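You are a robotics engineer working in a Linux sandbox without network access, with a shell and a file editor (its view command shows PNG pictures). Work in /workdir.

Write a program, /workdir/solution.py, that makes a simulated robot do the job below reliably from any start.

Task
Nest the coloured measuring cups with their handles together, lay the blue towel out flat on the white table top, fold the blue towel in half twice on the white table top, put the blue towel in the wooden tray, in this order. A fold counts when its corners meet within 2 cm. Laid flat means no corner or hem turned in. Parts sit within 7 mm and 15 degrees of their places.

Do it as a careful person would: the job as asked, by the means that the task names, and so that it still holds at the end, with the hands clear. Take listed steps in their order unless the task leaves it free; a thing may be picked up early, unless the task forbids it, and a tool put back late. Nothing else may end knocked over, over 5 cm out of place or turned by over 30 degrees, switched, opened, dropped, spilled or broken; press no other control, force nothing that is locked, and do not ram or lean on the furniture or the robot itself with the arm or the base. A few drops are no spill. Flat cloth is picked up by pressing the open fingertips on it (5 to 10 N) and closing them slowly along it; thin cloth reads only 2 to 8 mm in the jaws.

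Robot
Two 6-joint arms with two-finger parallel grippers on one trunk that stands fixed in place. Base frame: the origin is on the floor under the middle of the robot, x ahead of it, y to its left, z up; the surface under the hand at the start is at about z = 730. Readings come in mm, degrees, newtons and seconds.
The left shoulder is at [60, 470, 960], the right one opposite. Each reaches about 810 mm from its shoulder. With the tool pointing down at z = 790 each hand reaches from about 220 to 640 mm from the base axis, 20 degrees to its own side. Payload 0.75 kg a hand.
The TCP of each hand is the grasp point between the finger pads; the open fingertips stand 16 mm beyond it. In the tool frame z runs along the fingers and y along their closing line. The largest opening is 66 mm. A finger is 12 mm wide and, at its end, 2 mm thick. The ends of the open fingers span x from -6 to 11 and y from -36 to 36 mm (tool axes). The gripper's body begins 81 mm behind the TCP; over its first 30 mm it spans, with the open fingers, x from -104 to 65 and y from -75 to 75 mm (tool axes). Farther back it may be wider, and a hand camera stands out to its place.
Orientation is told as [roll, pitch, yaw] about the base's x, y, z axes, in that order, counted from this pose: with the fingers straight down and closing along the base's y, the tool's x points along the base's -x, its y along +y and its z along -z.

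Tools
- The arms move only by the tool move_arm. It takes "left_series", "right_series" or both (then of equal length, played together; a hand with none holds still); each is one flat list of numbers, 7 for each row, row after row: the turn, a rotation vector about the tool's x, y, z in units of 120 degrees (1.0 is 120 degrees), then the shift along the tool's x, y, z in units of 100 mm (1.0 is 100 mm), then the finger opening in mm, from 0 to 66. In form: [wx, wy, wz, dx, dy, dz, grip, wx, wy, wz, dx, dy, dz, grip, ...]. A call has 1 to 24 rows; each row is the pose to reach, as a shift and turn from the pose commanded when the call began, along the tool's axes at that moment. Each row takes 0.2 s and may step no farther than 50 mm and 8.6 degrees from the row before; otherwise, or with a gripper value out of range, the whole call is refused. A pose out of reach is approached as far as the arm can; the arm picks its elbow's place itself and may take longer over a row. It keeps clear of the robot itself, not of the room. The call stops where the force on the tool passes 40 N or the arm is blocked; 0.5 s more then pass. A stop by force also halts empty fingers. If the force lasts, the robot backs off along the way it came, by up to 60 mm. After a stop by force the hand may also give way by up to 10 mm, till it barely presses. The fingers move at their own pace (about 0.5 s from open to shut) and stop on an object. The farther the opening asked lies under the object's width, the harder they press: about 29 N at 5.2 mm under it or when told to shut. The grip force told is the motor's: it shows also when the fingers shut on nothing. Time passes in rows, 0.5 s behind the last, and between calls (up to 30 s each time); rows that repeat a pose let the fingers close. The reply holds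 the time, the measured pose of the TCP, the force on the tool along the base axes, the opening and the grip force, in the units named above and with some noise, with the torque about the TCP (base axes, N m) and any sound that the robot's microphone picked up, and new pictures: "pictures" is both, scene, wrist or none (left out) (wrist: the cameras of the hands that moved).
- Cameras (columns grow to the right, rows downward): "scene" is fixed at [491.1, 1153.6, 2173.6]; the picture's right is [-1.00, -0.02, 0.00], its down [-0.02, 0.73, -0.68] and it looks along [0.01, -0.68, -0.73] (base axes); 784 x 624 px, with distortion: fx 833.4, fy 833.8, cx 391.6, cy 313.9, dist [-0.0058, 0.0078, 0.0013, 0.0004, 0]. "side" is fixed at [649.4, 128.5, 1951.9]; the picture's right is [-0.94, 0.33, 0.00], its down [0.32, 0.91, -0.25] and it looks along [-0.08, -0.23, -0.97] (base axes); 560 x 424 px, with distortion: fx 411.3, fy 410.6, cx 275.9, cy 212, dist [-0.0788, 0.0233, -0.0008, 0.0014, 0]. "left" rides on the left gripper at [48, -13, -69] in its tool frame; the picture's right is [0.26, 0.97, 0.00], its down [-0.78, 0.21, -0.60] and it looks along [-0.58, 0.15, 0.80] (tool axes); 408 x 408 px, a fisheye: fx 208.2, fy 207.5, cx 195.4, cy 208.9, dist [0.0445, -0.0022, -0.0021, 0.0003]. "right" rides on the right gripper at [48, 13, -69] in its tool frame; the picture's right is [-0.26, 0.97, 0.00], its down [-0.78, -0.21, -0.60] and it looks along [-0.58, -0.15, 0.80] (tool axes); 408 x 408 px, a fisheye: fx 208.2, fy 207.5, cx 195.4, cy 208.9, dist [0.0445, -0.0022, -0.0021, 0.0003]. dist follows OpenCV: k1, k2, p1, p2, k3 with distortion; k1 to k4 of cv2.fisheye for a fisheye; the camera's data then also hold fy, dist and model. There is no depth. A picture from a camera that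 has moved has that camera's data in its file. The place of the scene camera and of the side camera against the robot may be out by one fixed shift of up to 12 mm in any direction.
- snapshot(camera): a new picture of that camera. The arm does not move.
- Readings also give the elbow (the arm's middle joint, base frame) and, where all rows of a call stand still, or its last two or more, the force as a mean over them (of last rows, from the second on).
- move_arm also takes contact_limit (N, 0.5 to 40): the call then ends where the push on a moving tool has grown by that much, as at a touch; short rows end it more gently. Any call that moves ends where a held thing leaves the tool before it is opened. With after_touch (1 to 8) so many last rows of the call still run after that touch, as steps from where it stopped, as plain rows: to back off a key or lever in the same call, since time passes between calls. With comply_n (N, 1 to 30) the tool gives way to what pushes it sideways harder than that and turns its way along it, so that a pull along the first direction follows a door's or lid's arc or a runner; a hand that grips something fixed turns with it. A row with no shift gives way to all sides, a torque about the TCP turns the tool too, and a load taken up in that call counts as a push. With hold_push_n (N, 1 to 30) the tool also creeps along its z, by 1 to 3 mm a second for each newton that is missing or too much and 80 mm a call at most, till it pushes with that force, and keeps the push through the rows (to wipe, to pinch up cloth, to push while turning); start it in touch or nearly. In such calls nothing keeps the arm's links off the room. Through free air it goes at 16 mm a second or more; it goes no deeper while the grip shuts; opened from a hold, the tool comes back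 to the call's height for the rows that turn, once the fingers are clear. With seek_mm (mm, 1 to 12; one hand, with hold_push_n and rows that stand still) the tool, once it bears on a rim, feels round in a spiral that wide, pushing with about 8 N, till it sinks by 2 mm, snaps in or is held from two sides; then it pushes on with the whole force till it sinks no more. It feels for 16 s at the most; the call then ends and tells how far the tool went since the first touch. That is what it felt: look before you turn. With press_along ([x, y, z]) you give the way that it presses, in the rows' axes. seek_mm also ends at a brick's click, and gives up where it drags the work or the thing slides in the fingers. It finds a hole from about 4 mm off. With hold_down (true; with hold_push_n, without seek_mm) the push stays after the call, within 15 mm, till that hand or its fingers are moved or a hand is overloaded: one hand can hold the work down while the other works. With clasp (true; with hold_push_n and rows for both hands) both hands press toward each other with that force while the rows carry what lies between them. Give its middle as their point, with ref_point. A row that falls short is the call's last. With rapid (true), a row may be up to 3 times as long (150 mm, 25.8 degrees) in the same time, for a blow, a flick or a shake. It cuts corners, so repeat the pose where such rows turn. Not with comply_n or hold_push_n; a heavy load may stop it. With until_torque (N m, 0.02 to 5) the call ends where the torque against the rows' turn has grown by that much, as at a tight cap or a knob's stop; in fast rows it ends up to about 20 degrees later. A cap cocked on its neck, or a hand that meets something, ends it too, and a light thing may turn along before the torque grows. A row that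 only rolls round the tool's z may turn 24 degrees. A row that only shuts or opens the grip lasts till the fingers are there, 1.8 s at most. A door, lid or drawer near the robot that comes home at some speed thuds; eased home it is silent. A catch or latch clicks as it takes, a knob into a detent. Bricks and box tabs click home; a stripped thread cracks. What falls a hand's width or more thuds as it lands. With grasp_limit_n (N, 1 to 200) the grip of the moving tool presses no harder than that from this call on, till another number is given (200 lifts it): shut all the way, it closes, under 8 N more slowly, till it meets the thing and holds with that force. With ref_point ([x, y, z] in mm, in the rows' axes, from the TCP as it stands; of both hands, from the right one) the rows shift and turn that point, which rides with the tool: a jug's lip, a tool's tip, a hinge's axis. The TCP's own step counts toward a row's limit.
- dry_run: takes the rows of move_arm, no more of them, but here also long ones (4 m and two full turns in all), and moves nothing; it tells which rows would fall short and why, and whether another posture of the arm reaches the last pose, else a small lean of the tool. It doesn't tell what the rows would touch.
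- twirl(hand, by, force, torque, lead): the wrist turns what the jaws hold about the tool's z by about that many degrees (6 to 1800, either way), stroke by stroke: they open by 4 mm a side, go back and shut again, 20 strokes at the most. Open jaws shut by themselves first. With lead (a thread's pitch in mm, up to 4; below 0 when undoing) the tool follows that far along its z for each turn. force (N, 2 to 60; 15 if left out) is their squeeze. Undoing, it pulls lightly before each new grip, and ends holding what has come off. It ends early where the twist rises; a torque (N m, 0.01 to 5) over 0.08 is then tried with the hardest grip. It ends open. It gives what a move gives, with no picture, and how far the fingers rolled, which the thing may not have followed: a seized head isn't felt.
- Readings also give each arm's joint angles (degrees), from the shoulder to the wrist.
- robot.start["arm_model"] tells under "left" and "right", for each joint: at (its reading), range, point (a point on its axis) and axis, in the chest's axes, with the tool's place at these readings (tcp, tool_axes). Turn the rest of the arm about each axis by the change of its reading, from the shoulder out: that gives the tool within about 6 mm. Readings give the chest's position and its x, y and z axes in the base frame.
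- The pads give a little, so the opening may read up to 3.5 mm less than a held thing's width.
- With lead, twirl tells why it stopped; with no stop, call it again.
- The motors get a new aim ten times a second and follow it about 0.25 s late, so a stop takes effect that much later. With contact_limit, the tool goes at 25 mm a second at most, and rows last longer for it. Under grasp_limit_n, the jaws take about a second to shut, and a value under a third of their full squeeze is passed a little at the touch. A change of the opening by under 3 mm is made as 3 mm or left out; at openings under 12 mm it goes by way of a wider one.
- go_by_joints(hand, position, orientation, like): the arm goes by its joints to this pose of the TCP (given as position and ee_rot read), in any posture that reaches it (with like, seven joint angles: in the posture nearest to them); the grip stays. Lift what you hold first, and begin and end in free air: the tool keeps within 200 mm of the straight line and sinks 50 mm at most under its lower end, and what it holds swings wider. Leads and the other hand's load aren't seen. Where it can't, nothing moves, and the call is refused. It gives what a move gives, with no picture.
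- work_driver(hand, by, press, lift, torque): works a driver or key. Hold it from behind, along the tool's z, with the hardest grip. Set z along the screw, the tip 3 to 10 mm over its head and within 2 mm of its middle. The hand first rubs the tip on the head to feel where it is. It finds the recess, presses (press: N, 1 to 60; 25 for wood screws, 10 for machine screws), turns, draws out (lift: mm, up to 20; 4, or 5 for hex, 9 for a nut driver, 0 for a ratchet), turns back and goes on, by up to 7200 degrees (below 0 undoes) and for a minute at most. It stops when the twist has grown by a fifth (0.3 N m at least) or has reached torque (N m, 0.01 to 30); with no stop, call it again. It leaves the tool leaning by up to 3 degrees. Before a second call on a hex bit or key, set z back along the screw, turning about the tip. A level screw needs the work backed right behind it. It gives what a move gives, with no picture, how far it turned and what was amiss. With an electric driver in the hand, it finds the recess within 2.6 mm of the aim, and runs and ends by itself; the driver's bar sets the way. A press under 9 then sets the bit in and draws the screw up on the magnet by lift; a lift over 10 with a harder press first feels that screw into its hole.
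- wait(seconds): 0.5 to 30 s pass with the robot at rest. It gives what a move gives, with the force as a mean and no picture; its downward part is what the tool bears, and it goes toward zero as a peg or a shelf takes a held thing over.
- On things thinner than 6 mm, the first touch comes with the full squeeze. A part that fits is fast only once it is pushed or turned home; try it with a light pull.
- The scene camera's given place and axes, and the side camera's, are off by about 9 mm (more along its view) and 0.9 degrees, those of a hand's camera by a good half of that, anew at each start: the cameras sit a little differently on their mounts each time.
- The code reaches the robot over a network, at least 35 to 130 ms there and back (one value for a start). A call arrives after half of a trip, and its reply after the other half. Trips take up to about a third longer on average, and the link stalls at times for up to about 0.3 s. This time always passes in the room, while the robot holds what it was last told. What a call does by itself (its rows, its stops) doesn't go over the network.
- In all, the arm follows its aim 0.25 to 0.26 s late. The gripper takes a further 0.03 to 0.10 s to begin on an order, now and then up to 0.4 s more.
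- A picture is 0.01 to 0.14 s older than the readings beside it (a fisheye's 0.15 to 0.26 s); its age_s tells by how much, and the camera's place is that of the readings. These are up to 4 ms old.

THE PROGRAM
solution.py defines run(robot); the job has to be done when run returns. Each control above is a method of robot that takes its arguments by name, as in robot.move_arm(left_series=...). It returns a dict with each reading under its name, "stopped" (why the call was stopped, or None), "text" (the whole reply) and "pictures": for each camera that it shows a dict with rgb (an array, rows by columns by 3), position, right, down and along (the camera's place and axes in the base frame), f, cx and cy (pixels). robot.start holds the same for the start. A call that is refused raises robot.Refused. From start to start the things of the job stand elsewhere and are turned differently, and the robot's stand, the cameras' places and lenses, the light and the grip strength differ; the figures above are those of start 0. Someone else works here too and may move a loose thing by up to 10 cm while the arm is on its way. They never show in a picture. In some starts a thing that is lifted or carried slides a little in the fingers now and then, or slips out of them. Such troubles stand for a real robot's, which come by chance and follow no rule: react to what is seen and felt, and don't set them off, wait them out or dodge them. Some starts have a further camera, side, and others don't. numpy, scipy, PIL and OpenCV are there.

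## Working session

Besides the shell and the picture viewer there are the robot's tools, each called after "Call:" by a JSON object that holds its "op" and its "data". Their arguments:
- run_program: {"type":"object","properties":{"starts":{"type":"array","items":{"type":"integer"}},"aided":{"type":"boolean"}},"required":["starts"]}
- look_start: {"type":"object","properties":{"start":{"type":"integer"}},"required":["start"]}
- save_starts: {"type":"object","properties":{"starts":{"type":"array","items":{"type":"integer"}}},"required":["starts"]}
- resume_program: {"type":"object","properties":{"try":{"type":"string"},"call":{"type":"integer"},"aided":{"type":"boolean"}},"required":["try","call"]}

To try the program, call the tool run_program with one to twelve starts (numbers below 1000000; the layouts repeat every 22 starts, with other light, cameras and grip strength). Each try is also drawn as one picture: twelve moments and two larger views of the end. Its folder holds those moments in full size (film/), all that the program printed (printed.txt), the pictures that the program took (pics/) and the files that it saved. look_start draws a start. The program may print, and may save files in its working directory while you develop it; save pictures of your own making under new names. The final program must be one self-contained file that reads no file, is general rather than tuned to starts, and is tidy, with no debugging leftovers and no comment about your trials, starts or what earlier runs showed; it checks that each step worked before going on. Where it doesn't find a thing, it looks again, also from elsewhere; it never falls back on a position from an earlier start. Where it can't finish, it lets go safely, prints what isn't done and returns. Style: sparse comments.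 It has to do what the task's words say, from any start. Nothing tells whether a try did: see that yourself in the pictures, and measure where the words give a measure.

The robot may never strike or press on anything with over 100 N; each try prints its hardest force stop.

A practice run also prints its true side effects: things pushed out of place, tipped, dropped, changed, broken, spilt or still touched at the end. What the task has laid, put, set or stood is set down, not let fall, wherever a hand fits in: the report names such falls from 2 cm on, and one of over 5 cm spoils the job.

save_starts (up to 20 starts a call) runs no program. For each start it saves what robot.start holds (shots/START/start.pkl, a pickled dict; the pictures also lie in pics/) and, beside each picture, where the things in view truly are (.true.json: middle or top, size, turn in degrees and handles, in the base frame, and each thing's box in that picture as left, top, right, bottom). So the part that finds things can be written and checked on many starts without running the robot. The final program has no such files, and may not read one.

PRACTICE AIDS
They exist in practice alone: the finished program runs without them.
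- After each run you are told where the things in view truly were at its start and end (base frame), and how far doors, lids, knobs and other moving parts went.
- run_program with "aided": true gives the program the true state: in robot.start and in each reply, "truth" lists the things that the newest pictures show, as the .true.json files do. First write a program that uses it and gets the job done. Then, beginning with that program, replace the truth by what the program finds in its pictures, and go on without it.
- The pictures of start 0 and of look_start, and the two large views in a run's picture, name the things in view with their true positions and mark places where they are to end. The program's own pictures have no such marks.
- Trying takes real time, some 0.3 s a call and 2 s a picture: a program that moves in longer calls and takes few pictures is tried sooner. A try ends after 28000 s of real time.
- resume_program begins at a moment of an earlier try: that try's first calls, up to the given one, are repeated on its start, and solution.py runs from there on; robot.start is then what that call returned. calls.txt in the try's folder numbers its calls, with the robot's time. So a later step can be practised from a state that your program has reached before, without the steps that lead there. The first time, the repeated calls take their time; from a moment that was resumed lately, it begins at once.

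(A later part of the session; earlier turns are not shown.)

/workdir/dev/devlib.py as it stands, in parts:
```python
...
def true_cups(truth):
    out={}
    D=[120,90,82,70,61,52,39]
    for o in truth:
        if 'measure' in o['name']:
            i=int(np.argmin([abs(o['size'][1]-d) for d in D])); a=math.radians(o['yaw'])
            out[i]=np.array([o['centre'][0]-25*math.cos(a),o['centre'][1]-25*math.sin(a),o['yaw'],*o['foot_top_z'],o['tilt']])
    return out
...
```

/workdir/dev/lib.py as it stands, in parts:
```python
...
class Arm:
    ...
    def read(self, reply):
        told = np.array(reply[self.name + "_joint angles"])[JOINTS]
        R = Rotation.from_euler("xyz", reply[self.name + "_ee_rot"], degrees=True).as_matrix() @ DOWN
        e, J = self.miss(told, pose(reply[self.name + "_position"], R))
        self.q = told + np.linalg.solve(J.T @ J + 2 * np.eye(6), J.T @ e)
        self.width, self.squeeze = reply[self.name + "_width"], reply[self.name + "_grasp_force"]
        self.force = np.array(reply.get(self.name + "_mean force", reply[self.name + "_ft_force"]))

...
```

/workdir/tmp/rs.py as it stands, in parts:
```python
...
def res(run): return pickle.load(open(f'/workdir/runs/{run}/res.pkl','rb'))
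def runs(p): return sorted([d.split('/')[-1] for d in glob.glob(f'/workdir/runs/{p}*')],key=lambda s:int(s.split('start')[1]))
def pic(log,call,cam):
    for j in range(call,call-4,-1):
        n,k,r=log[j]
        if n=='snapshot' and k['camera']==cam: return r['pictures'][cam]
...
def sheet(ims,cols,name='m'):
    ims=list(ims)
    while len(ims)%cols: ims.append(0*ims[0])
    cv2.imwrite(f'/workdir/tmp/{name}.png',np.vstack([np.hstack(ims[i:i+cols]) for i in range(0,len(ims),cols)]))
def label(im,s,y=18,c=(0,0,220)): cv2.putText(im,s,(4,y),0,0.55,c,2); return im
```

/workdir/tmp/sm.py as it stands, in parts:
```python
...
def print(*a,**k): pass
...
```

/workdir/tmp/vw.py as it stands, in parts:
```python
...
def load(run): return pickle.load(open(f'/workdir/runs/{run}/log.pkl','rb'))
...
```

```bash
cd /workdir && cat src/p5_cloth.py src/p9_run.py dev/devlib.py dev/e2.py; cat tmp/dry2.py; cat tmp/rs.py | head -80
```

```text
# ---------------------------------------------------------------- seeing the towel and the tray

LENGTH, WIDTH = 430.0, 292.0
CHECKS = 36.0
TRAY = 290.0, 230.0, 30.0
TRAY_FLOOR = 6.0
MAP = np.stack(np.meshgrid(np.arange(130, 800, CELL), np.arange(-740, 360, CELL), [TABLE]), -1)[:, :, 0]


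def disc(radius):
    return cv2.getStructuringElement(cv2.MORPH_ELLIPSE, (2 * round(radius / CELL) + 1,) * 2)


def on_map(image, points):
    return sample(image, (np.asarray(points)[..., :2] - MAP[0, 0, :2]) / CELL)


def blueness(view):
    r, g, b = cv2.split(view.image)
    return np.minimum(b - r, 3.5 * np.minimum(g - r, b - g)) / (b + r + 0.1)


def woodness(view):
    return np.float32((view.hue > 14) & (view.hue < 48) & (view.saturation > 0.27))


def mosaic(views, measure, level):
    """Lays a measure of the pictures out on MAP, favouring near views. Also tells which cells were seen."""
    points = MAP + UP * (level - TABLE)
    total = weight = 0
    for view in views:
        uv = view.project(points)
        share = sample(unblocked(view), uv) * np.float32(300 / norm(points - view.pose[:3, 3])) ** 8
        total, weight = total + share * sample(measure(view), uv), weight + share
    return total / (weight + 1e-9), weight > 1e-4


def largest_patch(mask):
    count, labels, stats, _ = cv2.connectedComponentsWithStats(np.uint8(mask))
    if count < 2:
        return np.zeros(mask.shape, np.uint8)
    return np.uint8(binary_fill_holes(labels == 1 + stats[1:, cv2.CC_STAT_AREA].argmax()))


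def outline_of(mask):
    """The mask's edge as points CELL apart, anticlockwise from above."""
    contour = max(cv2.findContours(mask, cv2.RETR_EXTERNAL, cv2.CHAIN_APPROX_NONE)[0], key=len)[::-1, 0]
    points = MAP[contour[:, 1], contour[:, 0]]
    points = (points + np.roll(points, 1, 0) + np.roll(points, -1, 0)) / 3
    run = np.r_[0, norm(np.diff(points, axis=0)).cumsum()]
    return np.stack([np.interp(np.arange(0, run[-1], CELL), run, p) for p in points.T], 1)


def line_through(points):
    """A point and a direction, running from the first of the points to the last."""
    dx, dy, x, y = cv2.fitLine(np.float32(points[:, :2]), cv2.DIST_HUBER, 2, 0.01, 0.01)[:, 0]
    along = np.array([dx, dy, 0.0])
    return np.array([x, y, TABLE]), along * (1 if along @ (points[-1] - points[0]) > 0 else -1)


def crossing(first, second):
    (p, u), (q, v) = first, second
    return p + u * np.cross(q - p, v)[2] / (np.cross(u, v)[2] + 1e-9)


class Corner:
    """A place where the outline turns; blunt is how much of its apex is missing."""

    def __init__(self, points):
        middle = len(points) // 2
        for start, end, missing in ((13, 36, 15), (6, 28, 8)):
            before = line_through(points[middle - end:middle - start + 1])
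            after = line_through(points[middle + start:middle + end + 1])
            self.angle = 180 - (bearing(after[1]) - bearing(before[1]) + 90) % 360 + 90
            self.inward = bearing(after[1]) + self.angle / 2
            self.apex = crossing(before, after) if self.angle > 20 else points[middle]
            self.blunt = norm(points - self.apex).min()
            self.tip = self.apex + heading(self.inward) * max(0, self.blunt - 5)
            self.square = abs(self.angle - 90) < 14 and self.blunt < missing
            if self.square:
                break


class Chart:
    """The towel as seen from above."""

    def __init__(self, views, level=TABLE + 1):
        self.views = views
        self.shade, seen = mosaic(views, blueness, level)
        strongest = cv2.dilate(self.shade, disc(7))
        blue = (self.shade > 0.07) & (self.shade > 0.4 * strongest) & (cv2.dilate(strongest, disc(20)) > 0.22)
        self.mask = largest_patch(cv2.morphologyEx(np.uint8(blue), cv2.MORPH_CLOSE, disc(24)))
        self.area = self.mask.sum() * CELL**2
        self.found = self.area > 2500
        self.corners, self.whole = [], False
        if not self.found:
            return
        self.middle = MAP[self.mask > 0].mean(0)
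        self.outline = points = outline_of(self.mask)
        unseen = on_map(cv2.dilate(np.uint8(~seen), disc(12)), points[None])[0] > 0
        self.whole = not unseen.any()
        back, on = unit(points - np.roll(points, 20, 0)), unit(np.roll(points, -20, 0) - points)
        turning = np.degrees(np.arctan2(np.cross(back, on)[:, 2], (back * on).sum(1)))
        for k in np.flatnonzero((turning > 42) & (turning == maximum_filter1d(turning, 41, mode="wrap"))):
            near = np.arange(k - 36, k + 37) % len(points)
            if not unseen[near[23:-23]].any():
                self.corners.append(Corner(points[near]))

    def hem(self, start, end):
        """From 0 to 1, how well the checks to the left of this line run along it."""
        along = unit(end - start)
        s, t = np.meshgrid(np.arange(30, norm(end - start) - 30, CELL), np.arange(8, 62, CELL))
        points = start + s[..., None] * along + t[..., None] * np.cross(UP, along)
        strip, cloth = on_map(self.shade, points), on_map(self.mask, points)
        size = 27, 27
        level = cv2.blur(strip, size)
        stripes = sum(cv2.blur((cv2.blur(strip, way) - level) ** 2, size) for way in ((27, 1), (1, 27)))
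        return float((cloth * stripes / (cv2.blur((strip - level) ** 2, size) + 1e-4)).mean())

    def weave(self, point):
        """The bearing of the checks around this point, give or take right angles."""
        slope = cv2.Sobel(self.shade, -1, 1, 0) + 1j * cv2.Sobel(self.shade, -1, 0, 1)
        weights = np.exp(-(norm(MAP - point) / 28) ** 2) * self.mask
        return math.degrees(np.angle((weights * slope**4 / (np.abs(slope) ** 2 + 1e-6)).sum())) / 4

    def bites(self, corner, opening):
        """The two pinches nearest to the corner that have both fingertips on the cloth and a ridge along the weave."""
        points = MAP[norm(MAP - corner.tip) < 90]
        cloth, found = cv2.erode(self.mask, disc(3)), []
        first = corner.inward + (self.weave(corner.tip + 32 * heading(corner.inward)) - corner.inward) % 90
        for yaw in (first, first - 90):
            pads = np.array([s * heading(yaw) + t * opening / 2 * heading(yaw + 90) for s in (-8, 8) for t in (-1, 1)])
            costs = norm(points - corner.tip) + 100 * (1 - on_map(cloth, points[:, None] + pads)).sum(1)
            found.append((costs.min(), points[costs.argmin()], yaw))
        return [(point, yaw) for _, point, yaw in sorted(found, key=lambda option: option[0])]

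    def bulge(self, start, end):
        """How far the outline keeps away from this line."""
        return norm(np.linspace(start, end, 30)[:, None] - self.outline).min(1).max()

    def rectangle(self):
        """The corners of four lines fitted to the outline, anticlockwise from the near left one."""
        points = self.outline
        box = np.array([at(p, TABLE) for p in cv2.boxPoints(cv2.minAreaRect(np.float32(points[:, :2])))])
        box = box if np.cross(box[1] - box[0], box[2] - box[1])[2] > 0 else box[::-1]
        for _ in range(2):
            ways = unit(np.roll(box, -1, 0) - box)
            nearest = np.cross(ways, points[:, None] - box)[..., 2].argmin(1)
            sides = [points[nearest == k] for k in range(4)]
            if min(map(len, sides)) >= 10:
                lines = [line_through(side[(side @ way).argsort()]) for side, way in zip(sides, ways)]
                box = np.array([crossing(lines[k - 1], lines[k]) for k in range(4)])
        return np.roll(box, -(box[:, 1] - box[:, 0]).argmax(), 0)

    def flaws(self, deep, wide):
        """How far the outline is from a rectangle of this size, and how much of its bluntest corner is missing."""
        if not self.whole:
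            return math.inf, math.inf
        box, points, apexes, blunts, skews = self.rectangle(), self.outline, [], [], []
        for k in range(4):
            outward = unit(unit(box[k] - box[k - 1]) + unit(box[k] - box[k - 3]))
            near = points[((points @ outward).argmax() + np.arange(-36, 37)) % len(points)]
            before, after = line_through(near[:24]), line_through(near[49:])
            apexes.append(crossing(before, after))
            blunts.append(((apexes[-1] - near) @ outward).min())
            skews.append(abs(wrap(bearing(after[1]) - bearing(before[1]) - 90)))
        sides = np.roll(apexes, -1, 0) - apexes
        dent = np.cross(unit(sides), points[:, None] - apexes)[..., 2].min(1).max()
        print('   flaws', norm(sides), round(dent), np.round(skews), np.round(blunts))  # DEBUG
        return max(dent, *skews, *np.abs(norm(sides) - [wide, deep] * 2) - 2), max(blunts)


def dark_stripe(shade, point, way, along):
    """How far along way the middle of the nearest dark stripe lies from point."""
    s, t = np.meshgrid(np.arange(-CHECKS, CHECKS + 1, CELL), np.arange(8, 62, CELL))
    profile, weights = on_map(shade, point + s[..., None] * way + t[..., None] * along).mean(0), np.hanning(s.shape[1])
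    wave = (profile - np.average(profile, weights=weights)) * weights * np.exp(2j * np.pi * s[0] / CHECKS)
    return np.angle(wave.sum()) * CHECKS / (2 * np.pi)


def hanging_length(view, top):
    """How far the towel reaches down from top, seen from the left."""
    aside, down = np.meshgrid(np.arange(-130, 131, CELL), np.arange(0, top[2] - TABLE, CELL))
    uv = view.project(top + aside[..., None] * heading(0) - down[..., None] * UP)
    blue = cv2.morphologyEx(np.uint8(sample(blueness(view), uv) > 0.08), cv2.MORPH_CLOSE, disc(20))
    return down[largest_patch(blue) > 0].max(initial=0)


def find_tray(views):
    """The tray's pose, with x along it, or None."""
    wood, seen = mosaic(views, woodness, TABLE + TRAY[2])
    wood = np.float32(np.where(seen, wood, 0.5))
    x, y = np.meshgrid(*[np.arange(-200, 201, CELL)] * 2)
    best = 0.62, None
    for yaw in range(-90, 90, 3):
        along, across = heading(yaw), heading(yaw + 90)
        outside = np.maximum(np.abs(x * along[0] + y * along[1]) - TRAY[0] / 2, np.abs(x * across[0] + y * across[1]) - TRAY[1] / 2)
        inner, rim, ring = outside < -20, (outside >= -20) & (outside < 0), (outside >= 0) & (outside < 16)
        scores = cv2.filter2D(wood, -1, np.float32(0.2 * inner / inner.sum() + 0.8 * rim / rim.sum() - ring / ring.sum()))
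        cell = np.unravel_index(scores.argmax(), scores.shape)
        if scores[cell] > best[0]:
            best = scores[cell], standing(*MAP[cell][:2], yaw, TABLE + TRAY_FLOOR)
    print('   tray', round(float(best[0]), 2), None if best[1] is None else (best[1][:2, 3], round(yaw_of(best[1]))))  # DEBUG
    return best[1]


def near_edge(views):
    """The x from which on the table is there."""
    top, _ = mosaic(views, lambda view: np.float32((view.saturation < 0.2) | (blueness(view) > 0.07)), TABLE)
    rows = np.abs(MAP[:, 0, 1] + 100) < 200
    gaps = MAP[0, (top[rows].mean(0) < 0.7) & (MAP[0, :, 0] < 330), 0]
    return gaps.max(initial=MAP[0, 0, 0])


# ---------------------------------------------------------------- the job

def run(robot):
    rig = Rig(robot)
    nesting = Nesting(rig)
    towel = Towel(rig, nesting.cups)
    undone = []
    try:
        nesting.survey()
        nesting.nest()
    except (Trouble, robot.Refused) as trouble:
        undone.append(f"nesting the cups ({trouble}), and all of the towel's steps")
    if not undone:
        try:
            park(rig, *rig.arms)
            towel.finish()
        except (Trouble, robot.Refused) as trouble:
            undone.append(f"folding and stowing the towel ({trouble})")
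    try:
        park(rig, *rig.arms)
    except (Trouble, robot.Refused) as trouble:
        undone.append(f"parking the hands ({trouble})")
    print("Not done: " + "; ".join(undone) if undone else "Done.")

import pickle, time, copy
np.set_printoptions(precision=1, suppress=True, linewidth=200)
say=print
_dbg=[]
def print(*a,**k):
    if 'View' in globals() and not _dbg and QUIET: _dbg.append(open('dbg.txt','w'))
    say(*a,**(dict(file=_dbg[0],flush=True) if _dbg else {}))
QUIET=False
class Timeout(BaseException): pass
class Rec:
    limit=1e9
    def __init__(s, robot):
        s.rig=None; s.base=0; s.robot=robot; s.start=robot.start; s.Refused=robot.Refused; s.log=[('start',{},robot.start)]; s.last=robot.start; s.t=robot.start.get('t',0)
    def __getattr__(s,name):
        f=getattr(s.robot,name)
        def g(**kw):
            if s.t>s.limit: raise Timeout()
            t0=time.time(); r=f(**kw); r['wall']=time.time()-t0; r['arms']=copy.deepcopy([a.__dict__ for a in s.rig.arms]) if s.rig else None; s.log.append((name,kw,r)); s.last=r; s.t=r.get('t',s.t); r.get('stopped') and print('STOP',r['stopped'][:60]); return r
        return g
    def save(s): print('wall',round(sum(r.get('wall',0) for _,_,r in s.log[1:])),'pics',round(sum(r.get('wall',0) for n,_,r in s.log[1:] if n=='snapshot')),'sim',round(s.t-s.start['t'])); pickle.dump(s.log,open('log.pkl','wb'))
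def towel_truth(rec,cam='side'):
    r=rec.snapshot(camera=cam)
    for o in r.get('truth',[]) if isinstance(r.get('truth'),list) else r.get('truth',{}).get('things',[]):
        if 'towel' in o['name']: return o
def things(r):
    t=r.get('truth',[]); return t['things'] if isinstance(t,dict) else t
def true_cups(truth):
    out={}
    D=[120,90,82,70,61,52,39]
    for o in truth:
        if 'measure' in o['name']:
            i=int(np.argmin([abs(o['size'][1]-d) for d in D])); a=math.radians(o['yaw'])
            out[i]=np.array([o['centre'][0]-25*math.cos(a),o['centre'][1]-25*math.sin(a),o['yaw'],*o['foot_top_z'],o['tilt']])
    return out
def keep(obj,name='state.pkl'):
    rig=obj.rig; rb=rig.robot; rig.robot=None
    d=dict(arms=[a.__dict__ for a in rig.arms],cups=[{k:v for k,v in c.__dict__.items() if k not in('pinches','stations')} for c in obj.cups],bare=obj.bare)
    pickle.dump(d,open(name,'wb')); rig.robot=rb
def restore(rec,path):
    d=pickle.load(open(path,'rb'))
    rig=Rig.__new__(Rig); rig.robot=rec; rig.stopped=None; rig.arms=[]
    for a in d['arms']:
        arm=Arm.__new__(Arm); arm.__dict__.update(a); rig.arms.append(arm)
    rig.left,rig.right=rig.arms; rec.rig=rig
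    return rig,d
def gauge(run):
    d=pickle.load(open(f'/workdir/runs/{run}/survey.pkl','rb')); s=int(run.split('start')[1])%22
    import json,glob
    tr={}
    for f in glob.glob(f'/workdir/shots/{s}/pics/*.true.json'):
        t=json.load(open(f)); tr.update(true_cups(t['things'] if isinstance(t,dict) else t))
    ks=[k for k in tr if d['cups'][k]['pose'] is not None]
    A=np.array([tr[k][:2] for k in ks]); B=np.array([d['cups'][k]['pose'][:2,3] for k in ks])
    a,b=A-A.mean(0),B-B.mean(0); th=math.atan2((a[:,0]*b[:,1]-a[:,1]*b[:,0]).sum(),(a*b).sum())
    G=pose((0,0,0),turn(UP*math.degrees(th))); G[:2,3]=B.mean(0)-G[:2,:2]@A.mean(0)
    return G
def tw(rec,G,label='',cam='side'):
    o=towel_truth(rec,cam)
    if o is None: print(label,'towel not in view'); return None
    c=carry(G,o['own_corners']); print(label,'call',len(rec.log)-1+rec.base,c.round().astype(int).tolist(),'open',o['lies_open'],'top',o['top_z'],{k:v for k,v in o.items() if k not in('name','centre','corners','top_z','own_corners','lies_open','box')} or ''); return c
def resume(rec,run,call):
    """call: number in calls.txt of that run"""
    log=pickle.load(open(f'/workdir/runs/{run}/log.pkl','rb'))
    total=int(open(f'/workdir/runs/{run}/calls.txt').read().strip().split('\n')[-1].split()[0]); i=call-(total-(len(log)-1)); assert i>0
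    rig=Rig.__new__(Rig); rig.robot=rec; rig.stopped=None; rig.arms=[]
    for a in log[i][2]['arms']:
        arm=Arm.__new__(Arm); arm.__dict__.update(a); rig.arms.append(arm)
    rig.left,rig.right=rig.arms; rec.rig=rig; rec.base=call
    if 'left_width' in log[i][2]: rig.note(log[i][2])
    return rig
def report(rig): print('   ',*[f'{a.name} {tip_of(a.tool())} err {a.tool()[:3,3]-a.wanted()[:3,3]} w {a.width} g {a.squeeze} f {a.force};' for a in rig.arms])
def shots(rig,*names):
    rig.note(rig.robot.wait(seconds=0.5))
    for n in names: rig.robot.snapshot(camera=n)
def meets(c): print('   meet 0-3',(c[0]-c[3]).round(),'1-2',(c[1]-c[2]).round(),'0-1',(c[0]-c[1]).round(),'3-2',(c[3]-c[2]).round())
def spread4(c): return round(max(norm(a-b) for a in c for b in c))
def truth_of(rec):
    for n,k,r in rec.log[::-1]:
        for o in things(r):
            if 'towel' in o['name']:
                c=np.array(o['own_corners']); d=lambda i,j:round(norm(c[i]-c[j]))
                return f"open {o['lies_open']} top {o['top_z']} sides {d(0,1),d(1,2),d(2,3),d(3,0)} diag {d(0,2),d(1,3)} {c.astype(int).tolist()}"
        if n=='snapshot': break
    return ''

def truth_towel(rec):
    for n,k,r in rec.log[::-1][:12]:
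        for o in things(r):
            if 'towel' in o['name']: return o
def flaw(o):
    """how far each own corner is from the best fitting true rectangle"""
    c=np.array(o['own_corners'])[:,:2]; best=None
    for m in (1,-1):
        A=np.array([[-215,-146*m],[215,-146*m],[215,146*m],[-215,146*m]],float); w=np.ones(4)
        for _ in range(12):
            a,b=A-w@A/w.sum(),c-w@c/w.sum(); th=math.atan2((w*(a[:,0]*b[:,1]-a[:,1]*b[:,0])).sum(),(w[:,None]*a*b).sum())
            e=norm(a@turn(UP*math.degrees(th))[:2,:2].T-b); w=1/(9+e**2)
        if best is None or e.sum()<best.sum(): best=e
    order=sorted(range(4),key=lambda k:(c[k,0]>c[:,0].mean(),-c[k,1]))
    return best[order].round().astype(int)
RES=[]
def probe(rig,label,*cams):
    rec=rig.robot
    if not hasattr(rec,'log'): return
    if cams!=('scene',): rig.note(rec.wait(seconds=0.5))
    for c in cams: rec.snapshot(camera=c)
    note(rec,label,w=[a.width for a in rig.arms],sq=[a.squeeze for a in rig.arms],tips=[tip_of(a.tool()) for a in rig.arms])
def note(rec,label,**k):
    o=None
    for n,kw,r in rec.log[::-1]:
        if n!='snapshot' or o is not None: break
        o=next((x for x in things(r) if 'towel' in x['name']),None)
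    RES.append(dict(label=label,call=len(rec.log)-1,t=rec.t,o=o,**k))
import random, traceback, os
def pairs(o):
    c=np.array(o['own_corners']); return round(norm(c[0]-c[1])),round(norm(c[2]-c[3]))
class Dev(Towel):
    used=None; o=None; views=0; stage=0
    def mark(s,m): rec=s.rig.robot; s.out.append(m); print('##',m,len(rec.log)-1,round(rec.t),truth_of(rec))
    def scan(s):
        chart=Towel.scan(s); rec=s.rig.robot; s.o=o=truth_towel(rec); share=chart.area/LENGTH/WIDTH; used,s.used=s.used,None; s.last=used
        note(rec,'scan',share=share,used=used,laid=list(s.laid),truth=o)
        if o is None: s.mark('?')
        elif used=='F': s.mark('F'+'/'.join(map(str,flaw(o))))
        elif used=='rough': s.mark('r')
        elif used=='f1': s.mark(f'h{max(pairs(o))}')
        elif used=='f2': s.mark(f"q{spread4(np.array(o['own_corners']))}")
        return chart
    def trail(s):
        l=Towel.trail(s); s.mark(f't{l:.0f}'); return l
    def lies_flat(s,chart):
        o=s.o; rec=s.rig.robot
        if o is None or not chart.whole or o['lies_open']<0.93 or chart.area<0.9*LENGTH*WIDTH: return False
        f=flaw(o); fl=chart.flaws(*SIZES[0])
        if fl[0]<20 and fl[1]<20 and s.views<4 and s.last:
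            s.views+=1; note(rec,'closeups',flaw=f,flaws=Chart(chart.views+s.corner_views(chart.rectangle())).flaws(*SIZES[0]),far=fl)
        return f.max()<=9 and o['lies_open']>=0.97 or (s.lays>=3 or rec.t>LIMIT-350) and f.max()<=28 and o['lies_open']>=0.95
    def folded(s,chart,folds):
        share=chart.area/LENGTH/WIDTH; note(s.rig.robot,'folded',folds=folds,flaws=chart.flaws(*SIZES[folds]),share=share,truth=truth_towel(s.rig.robot))
        return chart.whole and abs(share*2**folds-0.98)<0.22
    def fold(s,chart,fold):
        k=FOLDS.index(fold)+1; note(s.rig.robot,f'fold{k}',box=chart.rectangle()); Towel.fold(s,chart,fold); s.used=f'f{k}'; s.lays=0
    def stow(s,box):
        s.scoop=s.R.choice([15,42]),s.R.choice([4,6]),s.R.choice([55,80,110]); note(s.rig.robot,'stow',scoop=s.scoop,box=box); Towel.stow(s,box)
    def stowed(s):
        ok,seen=Towel.stowed(s); o=truth_towel(s.rig.robot); note(s.rig.robot,'stowed',ok=ok,truth=o)
        s.mark(f"s{s.scoop[0]}.{s.scoop[2]}:{o and spread4(np.array(o['own_corners']))}{'+' if ok else '-'}"); return ok,seen
    def let_go(s):
        import sys; e=sys.exc_info()[1]
        if e is not None: note(s.rig.robot,'trouble',e=str(e)); s.used=None; s.mark('!'+str(e)[-9:].replace(' ','_'))
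        Towel.let_go(s)
def run(robot):
    global QUIET,NIP; QUIET=True
    rec=Rec(robot); rec.limit=LIMIT; out=[]; R=random.Random(int(abs(robot.start['left_position'][0]*977+robot.start['right_position'][1]*131)*10))
    m=re.search(r'start(\d+)',os.getcwd()); NIP=(7.5,200)[int(m[1])%2] if m else R.choice([7.5,200]); out.append(f'[{NIP}]')
    try:
        rig=Rig(rec); rec.rig=rig; N=Nesting(rig); N.survey(); keep(N,'survey.pkl')
        N.nest(); park(rig,*rig.arms); keep(N); T=Dev(rig,N.cups); T.out=out; T.R=R; T.mark(f'N{round(rec.t)}/{len(N.failed)}')
        for k in range(6):
            try:
                T.finish(); T.mark(f'DONE{rec.t:.0f}')
                if rec.t>LIMIT-400: break
            except Trouble as e: T.mark('!!'+str(e)[-9:])
            except Exception as e: print(traceback.format_exc()); T.mark('CRASH '+repr(e)[:40]); T.let_go()
    except (Trouble,Timeout) as e: out.append('END '+str(e))
    finally: rec.save(); pickle.dump(RES,open('res.pkl','wb')); say(' '.join(out))
LIMIT=1300
exec(open('/workdir/tmp/vw.py').read())
log=load('025_start0'); base=[r for n,k,r in log if 'left_width' in r][-1]
from scipy.spatial import ConvexHull
from scipy.optimize import nnls
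PARTS=[np.vstack([finger_points(50,-1),finger_points(50,1)])[[0,1,2,3,44,45,46,47,48,49,50,51,92,93,94,95]],np.array([[x,y,z] for x in (35,68) for y in (-32,32) for z in (-58,-100)],float),
  np.array([[x,side*y,z] for x,y in ((-104,10),(-60,45),(0,75),(35,55),(65,10)) for side in (-1,1) for z in (-81,-111)],float),np.array([45*heading(a)+UP*z for a in range(0,360,45) for z in (-111,-230)])]
def hulld(A,B):
    M=np.vstack([np.c_[A.T,-B.T],1e3*np.r_[np.ones(len(A)),np.zeros(len(B))],1e3*np.r_[np.zeros(len(A)),np.ones(len(B))]]); M[:3]-=np.outer(A.mean(0),np.r_[np.ones(len(A)),-np.ones(len(B))])
    return nnls(M,np.r_[0,0,0,1e3,1e3])[1]
def apart(A,B):
    if min(norm(carry(A,(0,0,z))-carry(B,(0,0,z))) for z in (0,-100,-200))>330: return 120
    return min(hulld(carry(A,a),carry(B,b)) for a in PARTS for b in PARTS)
class FR(Rig):
    def __init__(s):
        s.arms=[mkarm(a) for a in copy.deepcopy(log[-1][2]['arms'])]; s.left,s.right=s.arms; s.left.offset=np.zeros(3); s.right.offset=np.zeros(3); s.stopped=None; s.robot=s; s.t=0; s.close={}
    def wait(s,seconds): s.t+=seconds
    def note(s,r): pass
    def look(s,*a): s.t+=1; return [None]
    def send(s,aims,grips=None,landed=False,**k):
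        for arm,qs in aims.items():
            Q=np.array([arm.aim]+list(qs)); st=np.abs(np.diff(Q,axis=0)).max()
            for q in qs:
                T=arm.tool(q); w=T[:3,3]-200*T[:3,2]
                if clearance(T)<0 or (w[0]<165 and w[2]<1050 and abs(w[1])<380) or q[4]<12 or st>14 or arm.room(q)<1 or (s.tw.heights is not None and s.tw.touches(T) and s.label!='stow') or (arm is s.right and w[1]<s.tw.tray[1,3]-150): print('     !',s.label,arm.name,'tip',tip_of(T).round(),'wrist',w.round(),'q',q.round(),'step',round(st),'touch',s.tw.touches(T)); break
            arm.aim=qs[-1]; arm.q=arm.goal.copy()
            if grips and arm in grips: arm.grip=grips[arm][-1]
            arm.width=max(arm.grip,3); arm.squeeze=8
        s.t+=0.7+0.2*len(qs)
        d=min(apart(*[a.tool(aims[a][k] if a in aims else a.q) for a in s.arms]) for k in range(len(qs))); s.close[s.label]=min(s.close.get(s.label,999),round(d))
class C:
    def __init__(s,p,inw,sq=True): s.tip=s.apex=at(p,TABLE); s.inward=inw; s.square=sq; s.blunt=2; s.angle=90

class FC:
    mask=np.ones(MAP.shape[:2],np.uint8); corners=[]; views=[]; shade=None
    def bites(s,c,o): return [(c.tip+11*heading(c.inward+45*k)+30*heading(c.inward-45*k),c.inward+45*k) for k in (1,-1)]
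    def hem(s,a,b): return 0.9
    def rectangle(s): return s.box
note=probe=lambda *a,**k:None
QUIET=False; _p=say
def print(*a,**k): (a and str(a[0]).startswith('     !')) and _p(*a)
mosaic=lambda *a:(None,None); dark_stripe=lambda *a:6.5
def rect(m,ang,across,along):
    d,n=heading(ang),heading(ang+90); return np.array([m-across/2*d+along/2*n,m-across/2*d-along/2*n,m+across/2*d-along/2*n,m+across/2*d+along/2*n])
exec(open('/workdir/dev/styles.py').read())
cases=[(255,(420,240),(555,-499,-3)),(205,(410,280),(493,-441,8)),(255,(410,180),(458,-545,1)),(255,(520,180),(458,-545,1)),(155,(450,230),(431,-489,11))]
for near,nest,tray in cases:
    rig=FR(); cups=[Cup(*k) for k in CUP_KINDS]
    for i,c in enumerate(cups): c.foot=TABLE+4*i; c.pose=standing(*nest,30,c.foot)
    tw_=Towel(rig,cups); rig.tw=tw_; tw_.near=near; tw_.tray=standing(*tray,736); find_tray=lambda v:standing(*tray,736); rig.label='tray'
    tw_.look_at_tray(); S=tw_.site(); _p('==',near,nest,tray,'mid',tw_.middle,'site',S); out=[]
    ch=FC(); Chart=lambda v,*a:ch
    def do(label,f):
        rig.label='scan'; tw_.scan(); rig.label=label; t=rig.t
        try: r=f(); out.append(f"{label}:{round(rig.t-t)}"+('' if r in (None,True) else 'NO'))
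        except Trouble as e: _p('  ',label,'TROUBLE',e)
    y=tw_.middle
    for L in (290,490):
        hanging_length=lambda *a:L
        ch.corners=[C((350,20),-90),C((310,y-100),10)]; do(f'double{L}',lambda:tw_.double_over(ch))
    def rough(a,b):
        g=tw_.corner_grips(ch,dict(zip(rig.arms,(a,b))),b.tip-a.tip)
        if g is None: return False
        tw_.pinch(g); tw_.lay_roughly(b.tip-a.tip)
    do('rough1',lambda:rough(C((520,y+245),-118,False),C((285,y-106),11)))
    do('rough2',lambda:rough(C((285,y+86),-11),C((520,y-255),118,False)))
    m,ang=S; b=rect(m,ang,285,423)
    do('near',lambda:tw_.lay_flat((C(b[0],ang-45),C(b[1],ang+45))))
    do('far',lambda:rough(C(b[3],ang-135),C(b[2],ang+135)))
    do('views',lambda:bool(tw_.corner_views(b)))
    ch.box=b; do('fold1',lambda:tw_.fold(ch,FOLDS[0]))
    pl=at((FOLDS[0].place[0],min(FOLDS[0].place[1],tw_.lane[1]-166)),TABLE); ch.box=rect(pl+107*heading(-8),-8,209,290); do('fold2',lambda:tw_.fold(ch,FOLDS[1]))
    do('stow',lambda:tw_.stow(rect(at((FOLDS[1].place[0],min(FOLDS[1].place[1],tw_.lane[1]-215)),TABLE)+73*heading(FOLDS[1].trailing),FOLDS[1].trailing-90,214,146)))
    _p('  ',*out); _p('   apart',{k:v for k,v in rig.close.items() if v<100})
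exec(open('/workdir/tmp/vw.py').read())
import glob
def res(run): return pickle.load(open(f'/workdir/runs/{run}/res.pkl','rb'))
def runs(p): return sorted([d.split('/')[-1] for d in glob.glob(f'/workdir/runs/{p}*')],key=lambda s:int(s.split('start')[1]))
def pic(log,call,cam):
    for j in range(call,call-4,-1):
        n,k,r=log[j]
        if n=='snapshot' and k['camera']==cam: return r['pictures'][cam]
def crop(p,centre,half,size):
    v=View(p); u=v.project(np.array(centre,float)); u=u.round().astype(int); im=np.pad(v.rgb,((200,200),(200,200),(0,0)))[u[1]+200-half:u[1]+200+half,u[0]+200-half:u[0]+200+half,::-1]
    return np.ascontiguousarray(cv2.resize(im,(size,size),interpolation=cv2.INTER_CUBIC))
def sheet(ims,cols,name='m'):
    ims=list(ims)
    while len(ims)%cols: ims.append(0*ims[0])
    cv2.imwrite(f'/workdir/tmp/{name}.png',np.vstack([np.hstack(ims[i:i+cols]) for i in range(0,len(ims),cols)]))
def label(im,s,y=18,c=(0,0,220)): cv2.putText(im,s,(4,y),0,0.55,c,2); return im
```

```bash
cd /workdir && cat > tmp/a1.py <<'E'
exec(open('/workdir/tmp/rs.py').read())
import json
for s in range(22):
    tr={}
    for f in glob.glob(f'/workdir/shots/{s}/pics/*.true.json'):
        t=json.load(open(f)); tr.update(true_cups(t['things'] if isinstance(t,dict) else t))
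    D=[120,90,82,70,61,52,39]
    print(s,len(tr),'min y edge',sorted([(round(v[1]-D[k]/2),round(v[0])) for k,v in tr.items()])[:3])
ims=[]
for r in runs('054'):
    R=res(r); log=None
    for i,e in enumerate(R):
        if e['label']=='shut' and [x['label'] for x in R[:i] if x['label'] in('fold1','fold2')][-1]=='fold2' and len(ims)<12:
            log=log or load(r)
            for cam in ('left','right'):
                ims.append(label(np.ascontiguousarray(pic(log,e['call'],cam)['rgb'][...,::-1]),f"{r[9:]} {cam} {e['w']}"))
sheet(ims,4)
E
python3 tmp/a1.py; sed -n 1,60p tmp/vw.py | cut -c1-200; cat tmp/sm.py | cut -c1-220
```

```text
0 7 min y edge [(-165, 661), (-64, 362), (-34, 494)]
1 7 min y edge [(-86, 568), (-45, 312), (8, 449)]
2 7 min y edge [(-73, 525), (19, 274), (22, 417)]
3 7 min y edge [(-123, 326), (-48, 601), (-38, 419)]
4 7 min y edge [(-40, 246), (-31, 548), (16, 430)]
5 7 min y edge [(-113, 627), (-55, 466), (-54, 338)]
6 7 min y edge [(-94, 620), (-75, 231), (-4, 400)]
7 7 min y edge [(-172, 597), (-18, 365), (46, 259)]
8 7 min y edge [(-130, 589), (-52, 341), (23, 243)]
9 7 min y edge [(-23, 550), (6, 246), (22, 437)]
10 7 min y edge [(-96, 578), (-70, 389), (-24, 222)]
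11 7 min y edge [(-74, 625), (-28, 296), (74, 381)]
12 7 min y edge [(-169, 587), (-72, 345), (91, 570)]
13 7 min y edge [(-165, 674), (-132, 356), (-58, 417)]
14 7 min y edge [(-105, 609), (-24, 504), (13, 297)]
15 7 min y edge [(-61, 350), (-46, 535), (18, 355)]
16 7 min y edge [(-181, 557), (-91, 236), (-26, 377)]
17 7 min y edge [(-174, 666), (-42, 347), (-42, 536)]
18 7 min y edge [(-167, 661), (-96, 321), (-22, 459)]
19 7 min y edge [(-167, 621), (-103, 352), (-24, 210)]
20 7 min y edge [(-135, 310), (-125, 569), (55, 281)]
21 7 min y edge [(-82, 577), (-23, 357), (49, 274)]
import sys
exec(open('/workdir/dev/lib.py').read()); exec(open('/workdir/dev/devlib.py').read())
sys.path.insert(0,'/workdir/dev')
from mont import mont
def load(run): return pickle.load(open(f'/workdir/runs/{run}/log.pkl','rb'))
def mkarm(d):
    a=Arm.__new__(Arm); a.offset=np.zeros(3); a.__dict__.update(d); return a
def views_of(log,errs=None):
    out=[]
    for j,(n,k,r) in enumerate(log):
        if n=='snapshot' and k['camera'] in('left','right') and r.get('arms'):
            i=['left','right'].index(k['camera']); a=mkarm(r['arms'][i])
            if errs: a.errors,a.mount=errs[i]['errors'],errs[i]['mount']
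            v=View(r['pictures'][k['camera']]); v.arm,v.q=a,a.q.copy(); v.pose=a.camera(v.q); v.j=j; v.opening=a.width; v.truth=things(r); out.append(v)
    return out
def draw(ch,views,truth=None,xr=(760,170),yr=(260,-440),level=TABLE+1,extra=()):
    im=np.stack([mosaic(views,lambda v:np.ascontiguousarray(v.image[...,c]),level)[0] for c in (2,1,0)],-1)
    xs=np.arange(xr[0],xr[1],-1.); ys=np.arange(yr[0],yr[1],-1.)
    P=np.stack([*np.meshgrid(xs,ys,indexing='ij'),np.zeros((len(xs),len(ys)))],-1)
    im=np.ascontiguousarray(np.uint8((on_map(np.float32(im),P)*190).clip(0,255)))
    px=lambda p:(int(round(yr[0]-p[1])),int(round(xr[0]-p[0])))
    if ch.found:
        cv2.polylines(im,[np.array([px(p) for p in ch.outline])],True,(0,160,0),1)
        for c in ch.corners:
            cv2.line(im,px(c.tip),px(c.tip+40*heading(c.inward)),(0,0,255) if c.square else (0,200,255),2); cv2.putText(im,f'{c.angle:.0f}/{c.blunt:.0f}',px(c.tip),0,0.55,(0,0,0),2)
    if truth is not None:
        for i,p in enumerate(truth): cv2.circle(im,px(p),4,(255,0,255),1); cv2.putText(im,str(i),px(p+[14,14,0]),0,0.6,(255,0,255),2)
    for p in extra: cv2.circle(im,px(p),5,(0,255,255),-1)
    return im
def tcorn(v,G):
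    for o in v.truth:
        if 'towel' in o['name']: return carry(G,o['own_corners'])
import sys
src=open('/workdir/tmp/dry2.py').read().split("class C:")[0]; exec(src)
exec(open('/workdir/dev/'+sys.argv[1]).read())
import traceback
note=probe=lambda *a,**k:None
_p=say
def print(*a,**k): pass
run='050_start36'; log=load(run); R=pickle.load(open(f'runs/{run}/res.pkl','rb')); V=views_of(log); st=pickle.load(open(f'runs/{run}/state.pkl','rb'))
cups=[Cup(*k) for k in CUP_KINDS]
for c,d in zip(cups,st['cups']): c.__dict__.update(d)
rig=FR(); T=Dev(rig,cups); T.out=[]; T.R=random.Random(1); rig.tw=T; rig.label=''; T.near=205; T.tray=standing(450,-470,0,736); apart=lambda *a:99
scans=[r for r in R if r['label']=='scan']
first=[balance(v) for v in V if v.j<scans[0]['call']][-6:-4]
rig.look=lambda *a:first[-1:]*len(a)
_q=_p; _p=lambda *a:None if str(a[0]).startswith('     !') else _q(*a)
T.look_at_tray(); _p(T.tray[:3,3],T.middle)
for r in scans[:1]+scans[5:16:2]+scans[14:15]:
    vs=[balance(v) for v in V if v.j<=r['call']][-4:]; rig.look=lambda *a:vs[:len(a)]; rig.log=log[:r['call']+1]; T.chart=lambda *a:Chart(vs)
    T.used=None; T.trails=0; T.laid=[]; t=time.time()
    try:
        ch=T.scan(); T.last='F'; flat=T.lies_flat(ch); T.spread(ch); e=''
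    except Trouble as x: e=str(x); T.let_go()
    except Exception: e=traceback.format_exc()
    _p(r['call'],r['state'],round(r['share'],2),flat,T.used,e,round(time.time()-t))
    try:
        if flat: T.fold(ch,FOLDS[0])
        if r['state'] and r['share']>0.4: _p(T.folded(ch,1)); T.fold(ch,FOLDS[1]); T.stow(ch.rectangle()); _p(T.stowed()[0])
    except Trouble as x: _p(x)
_p(T.out)
```

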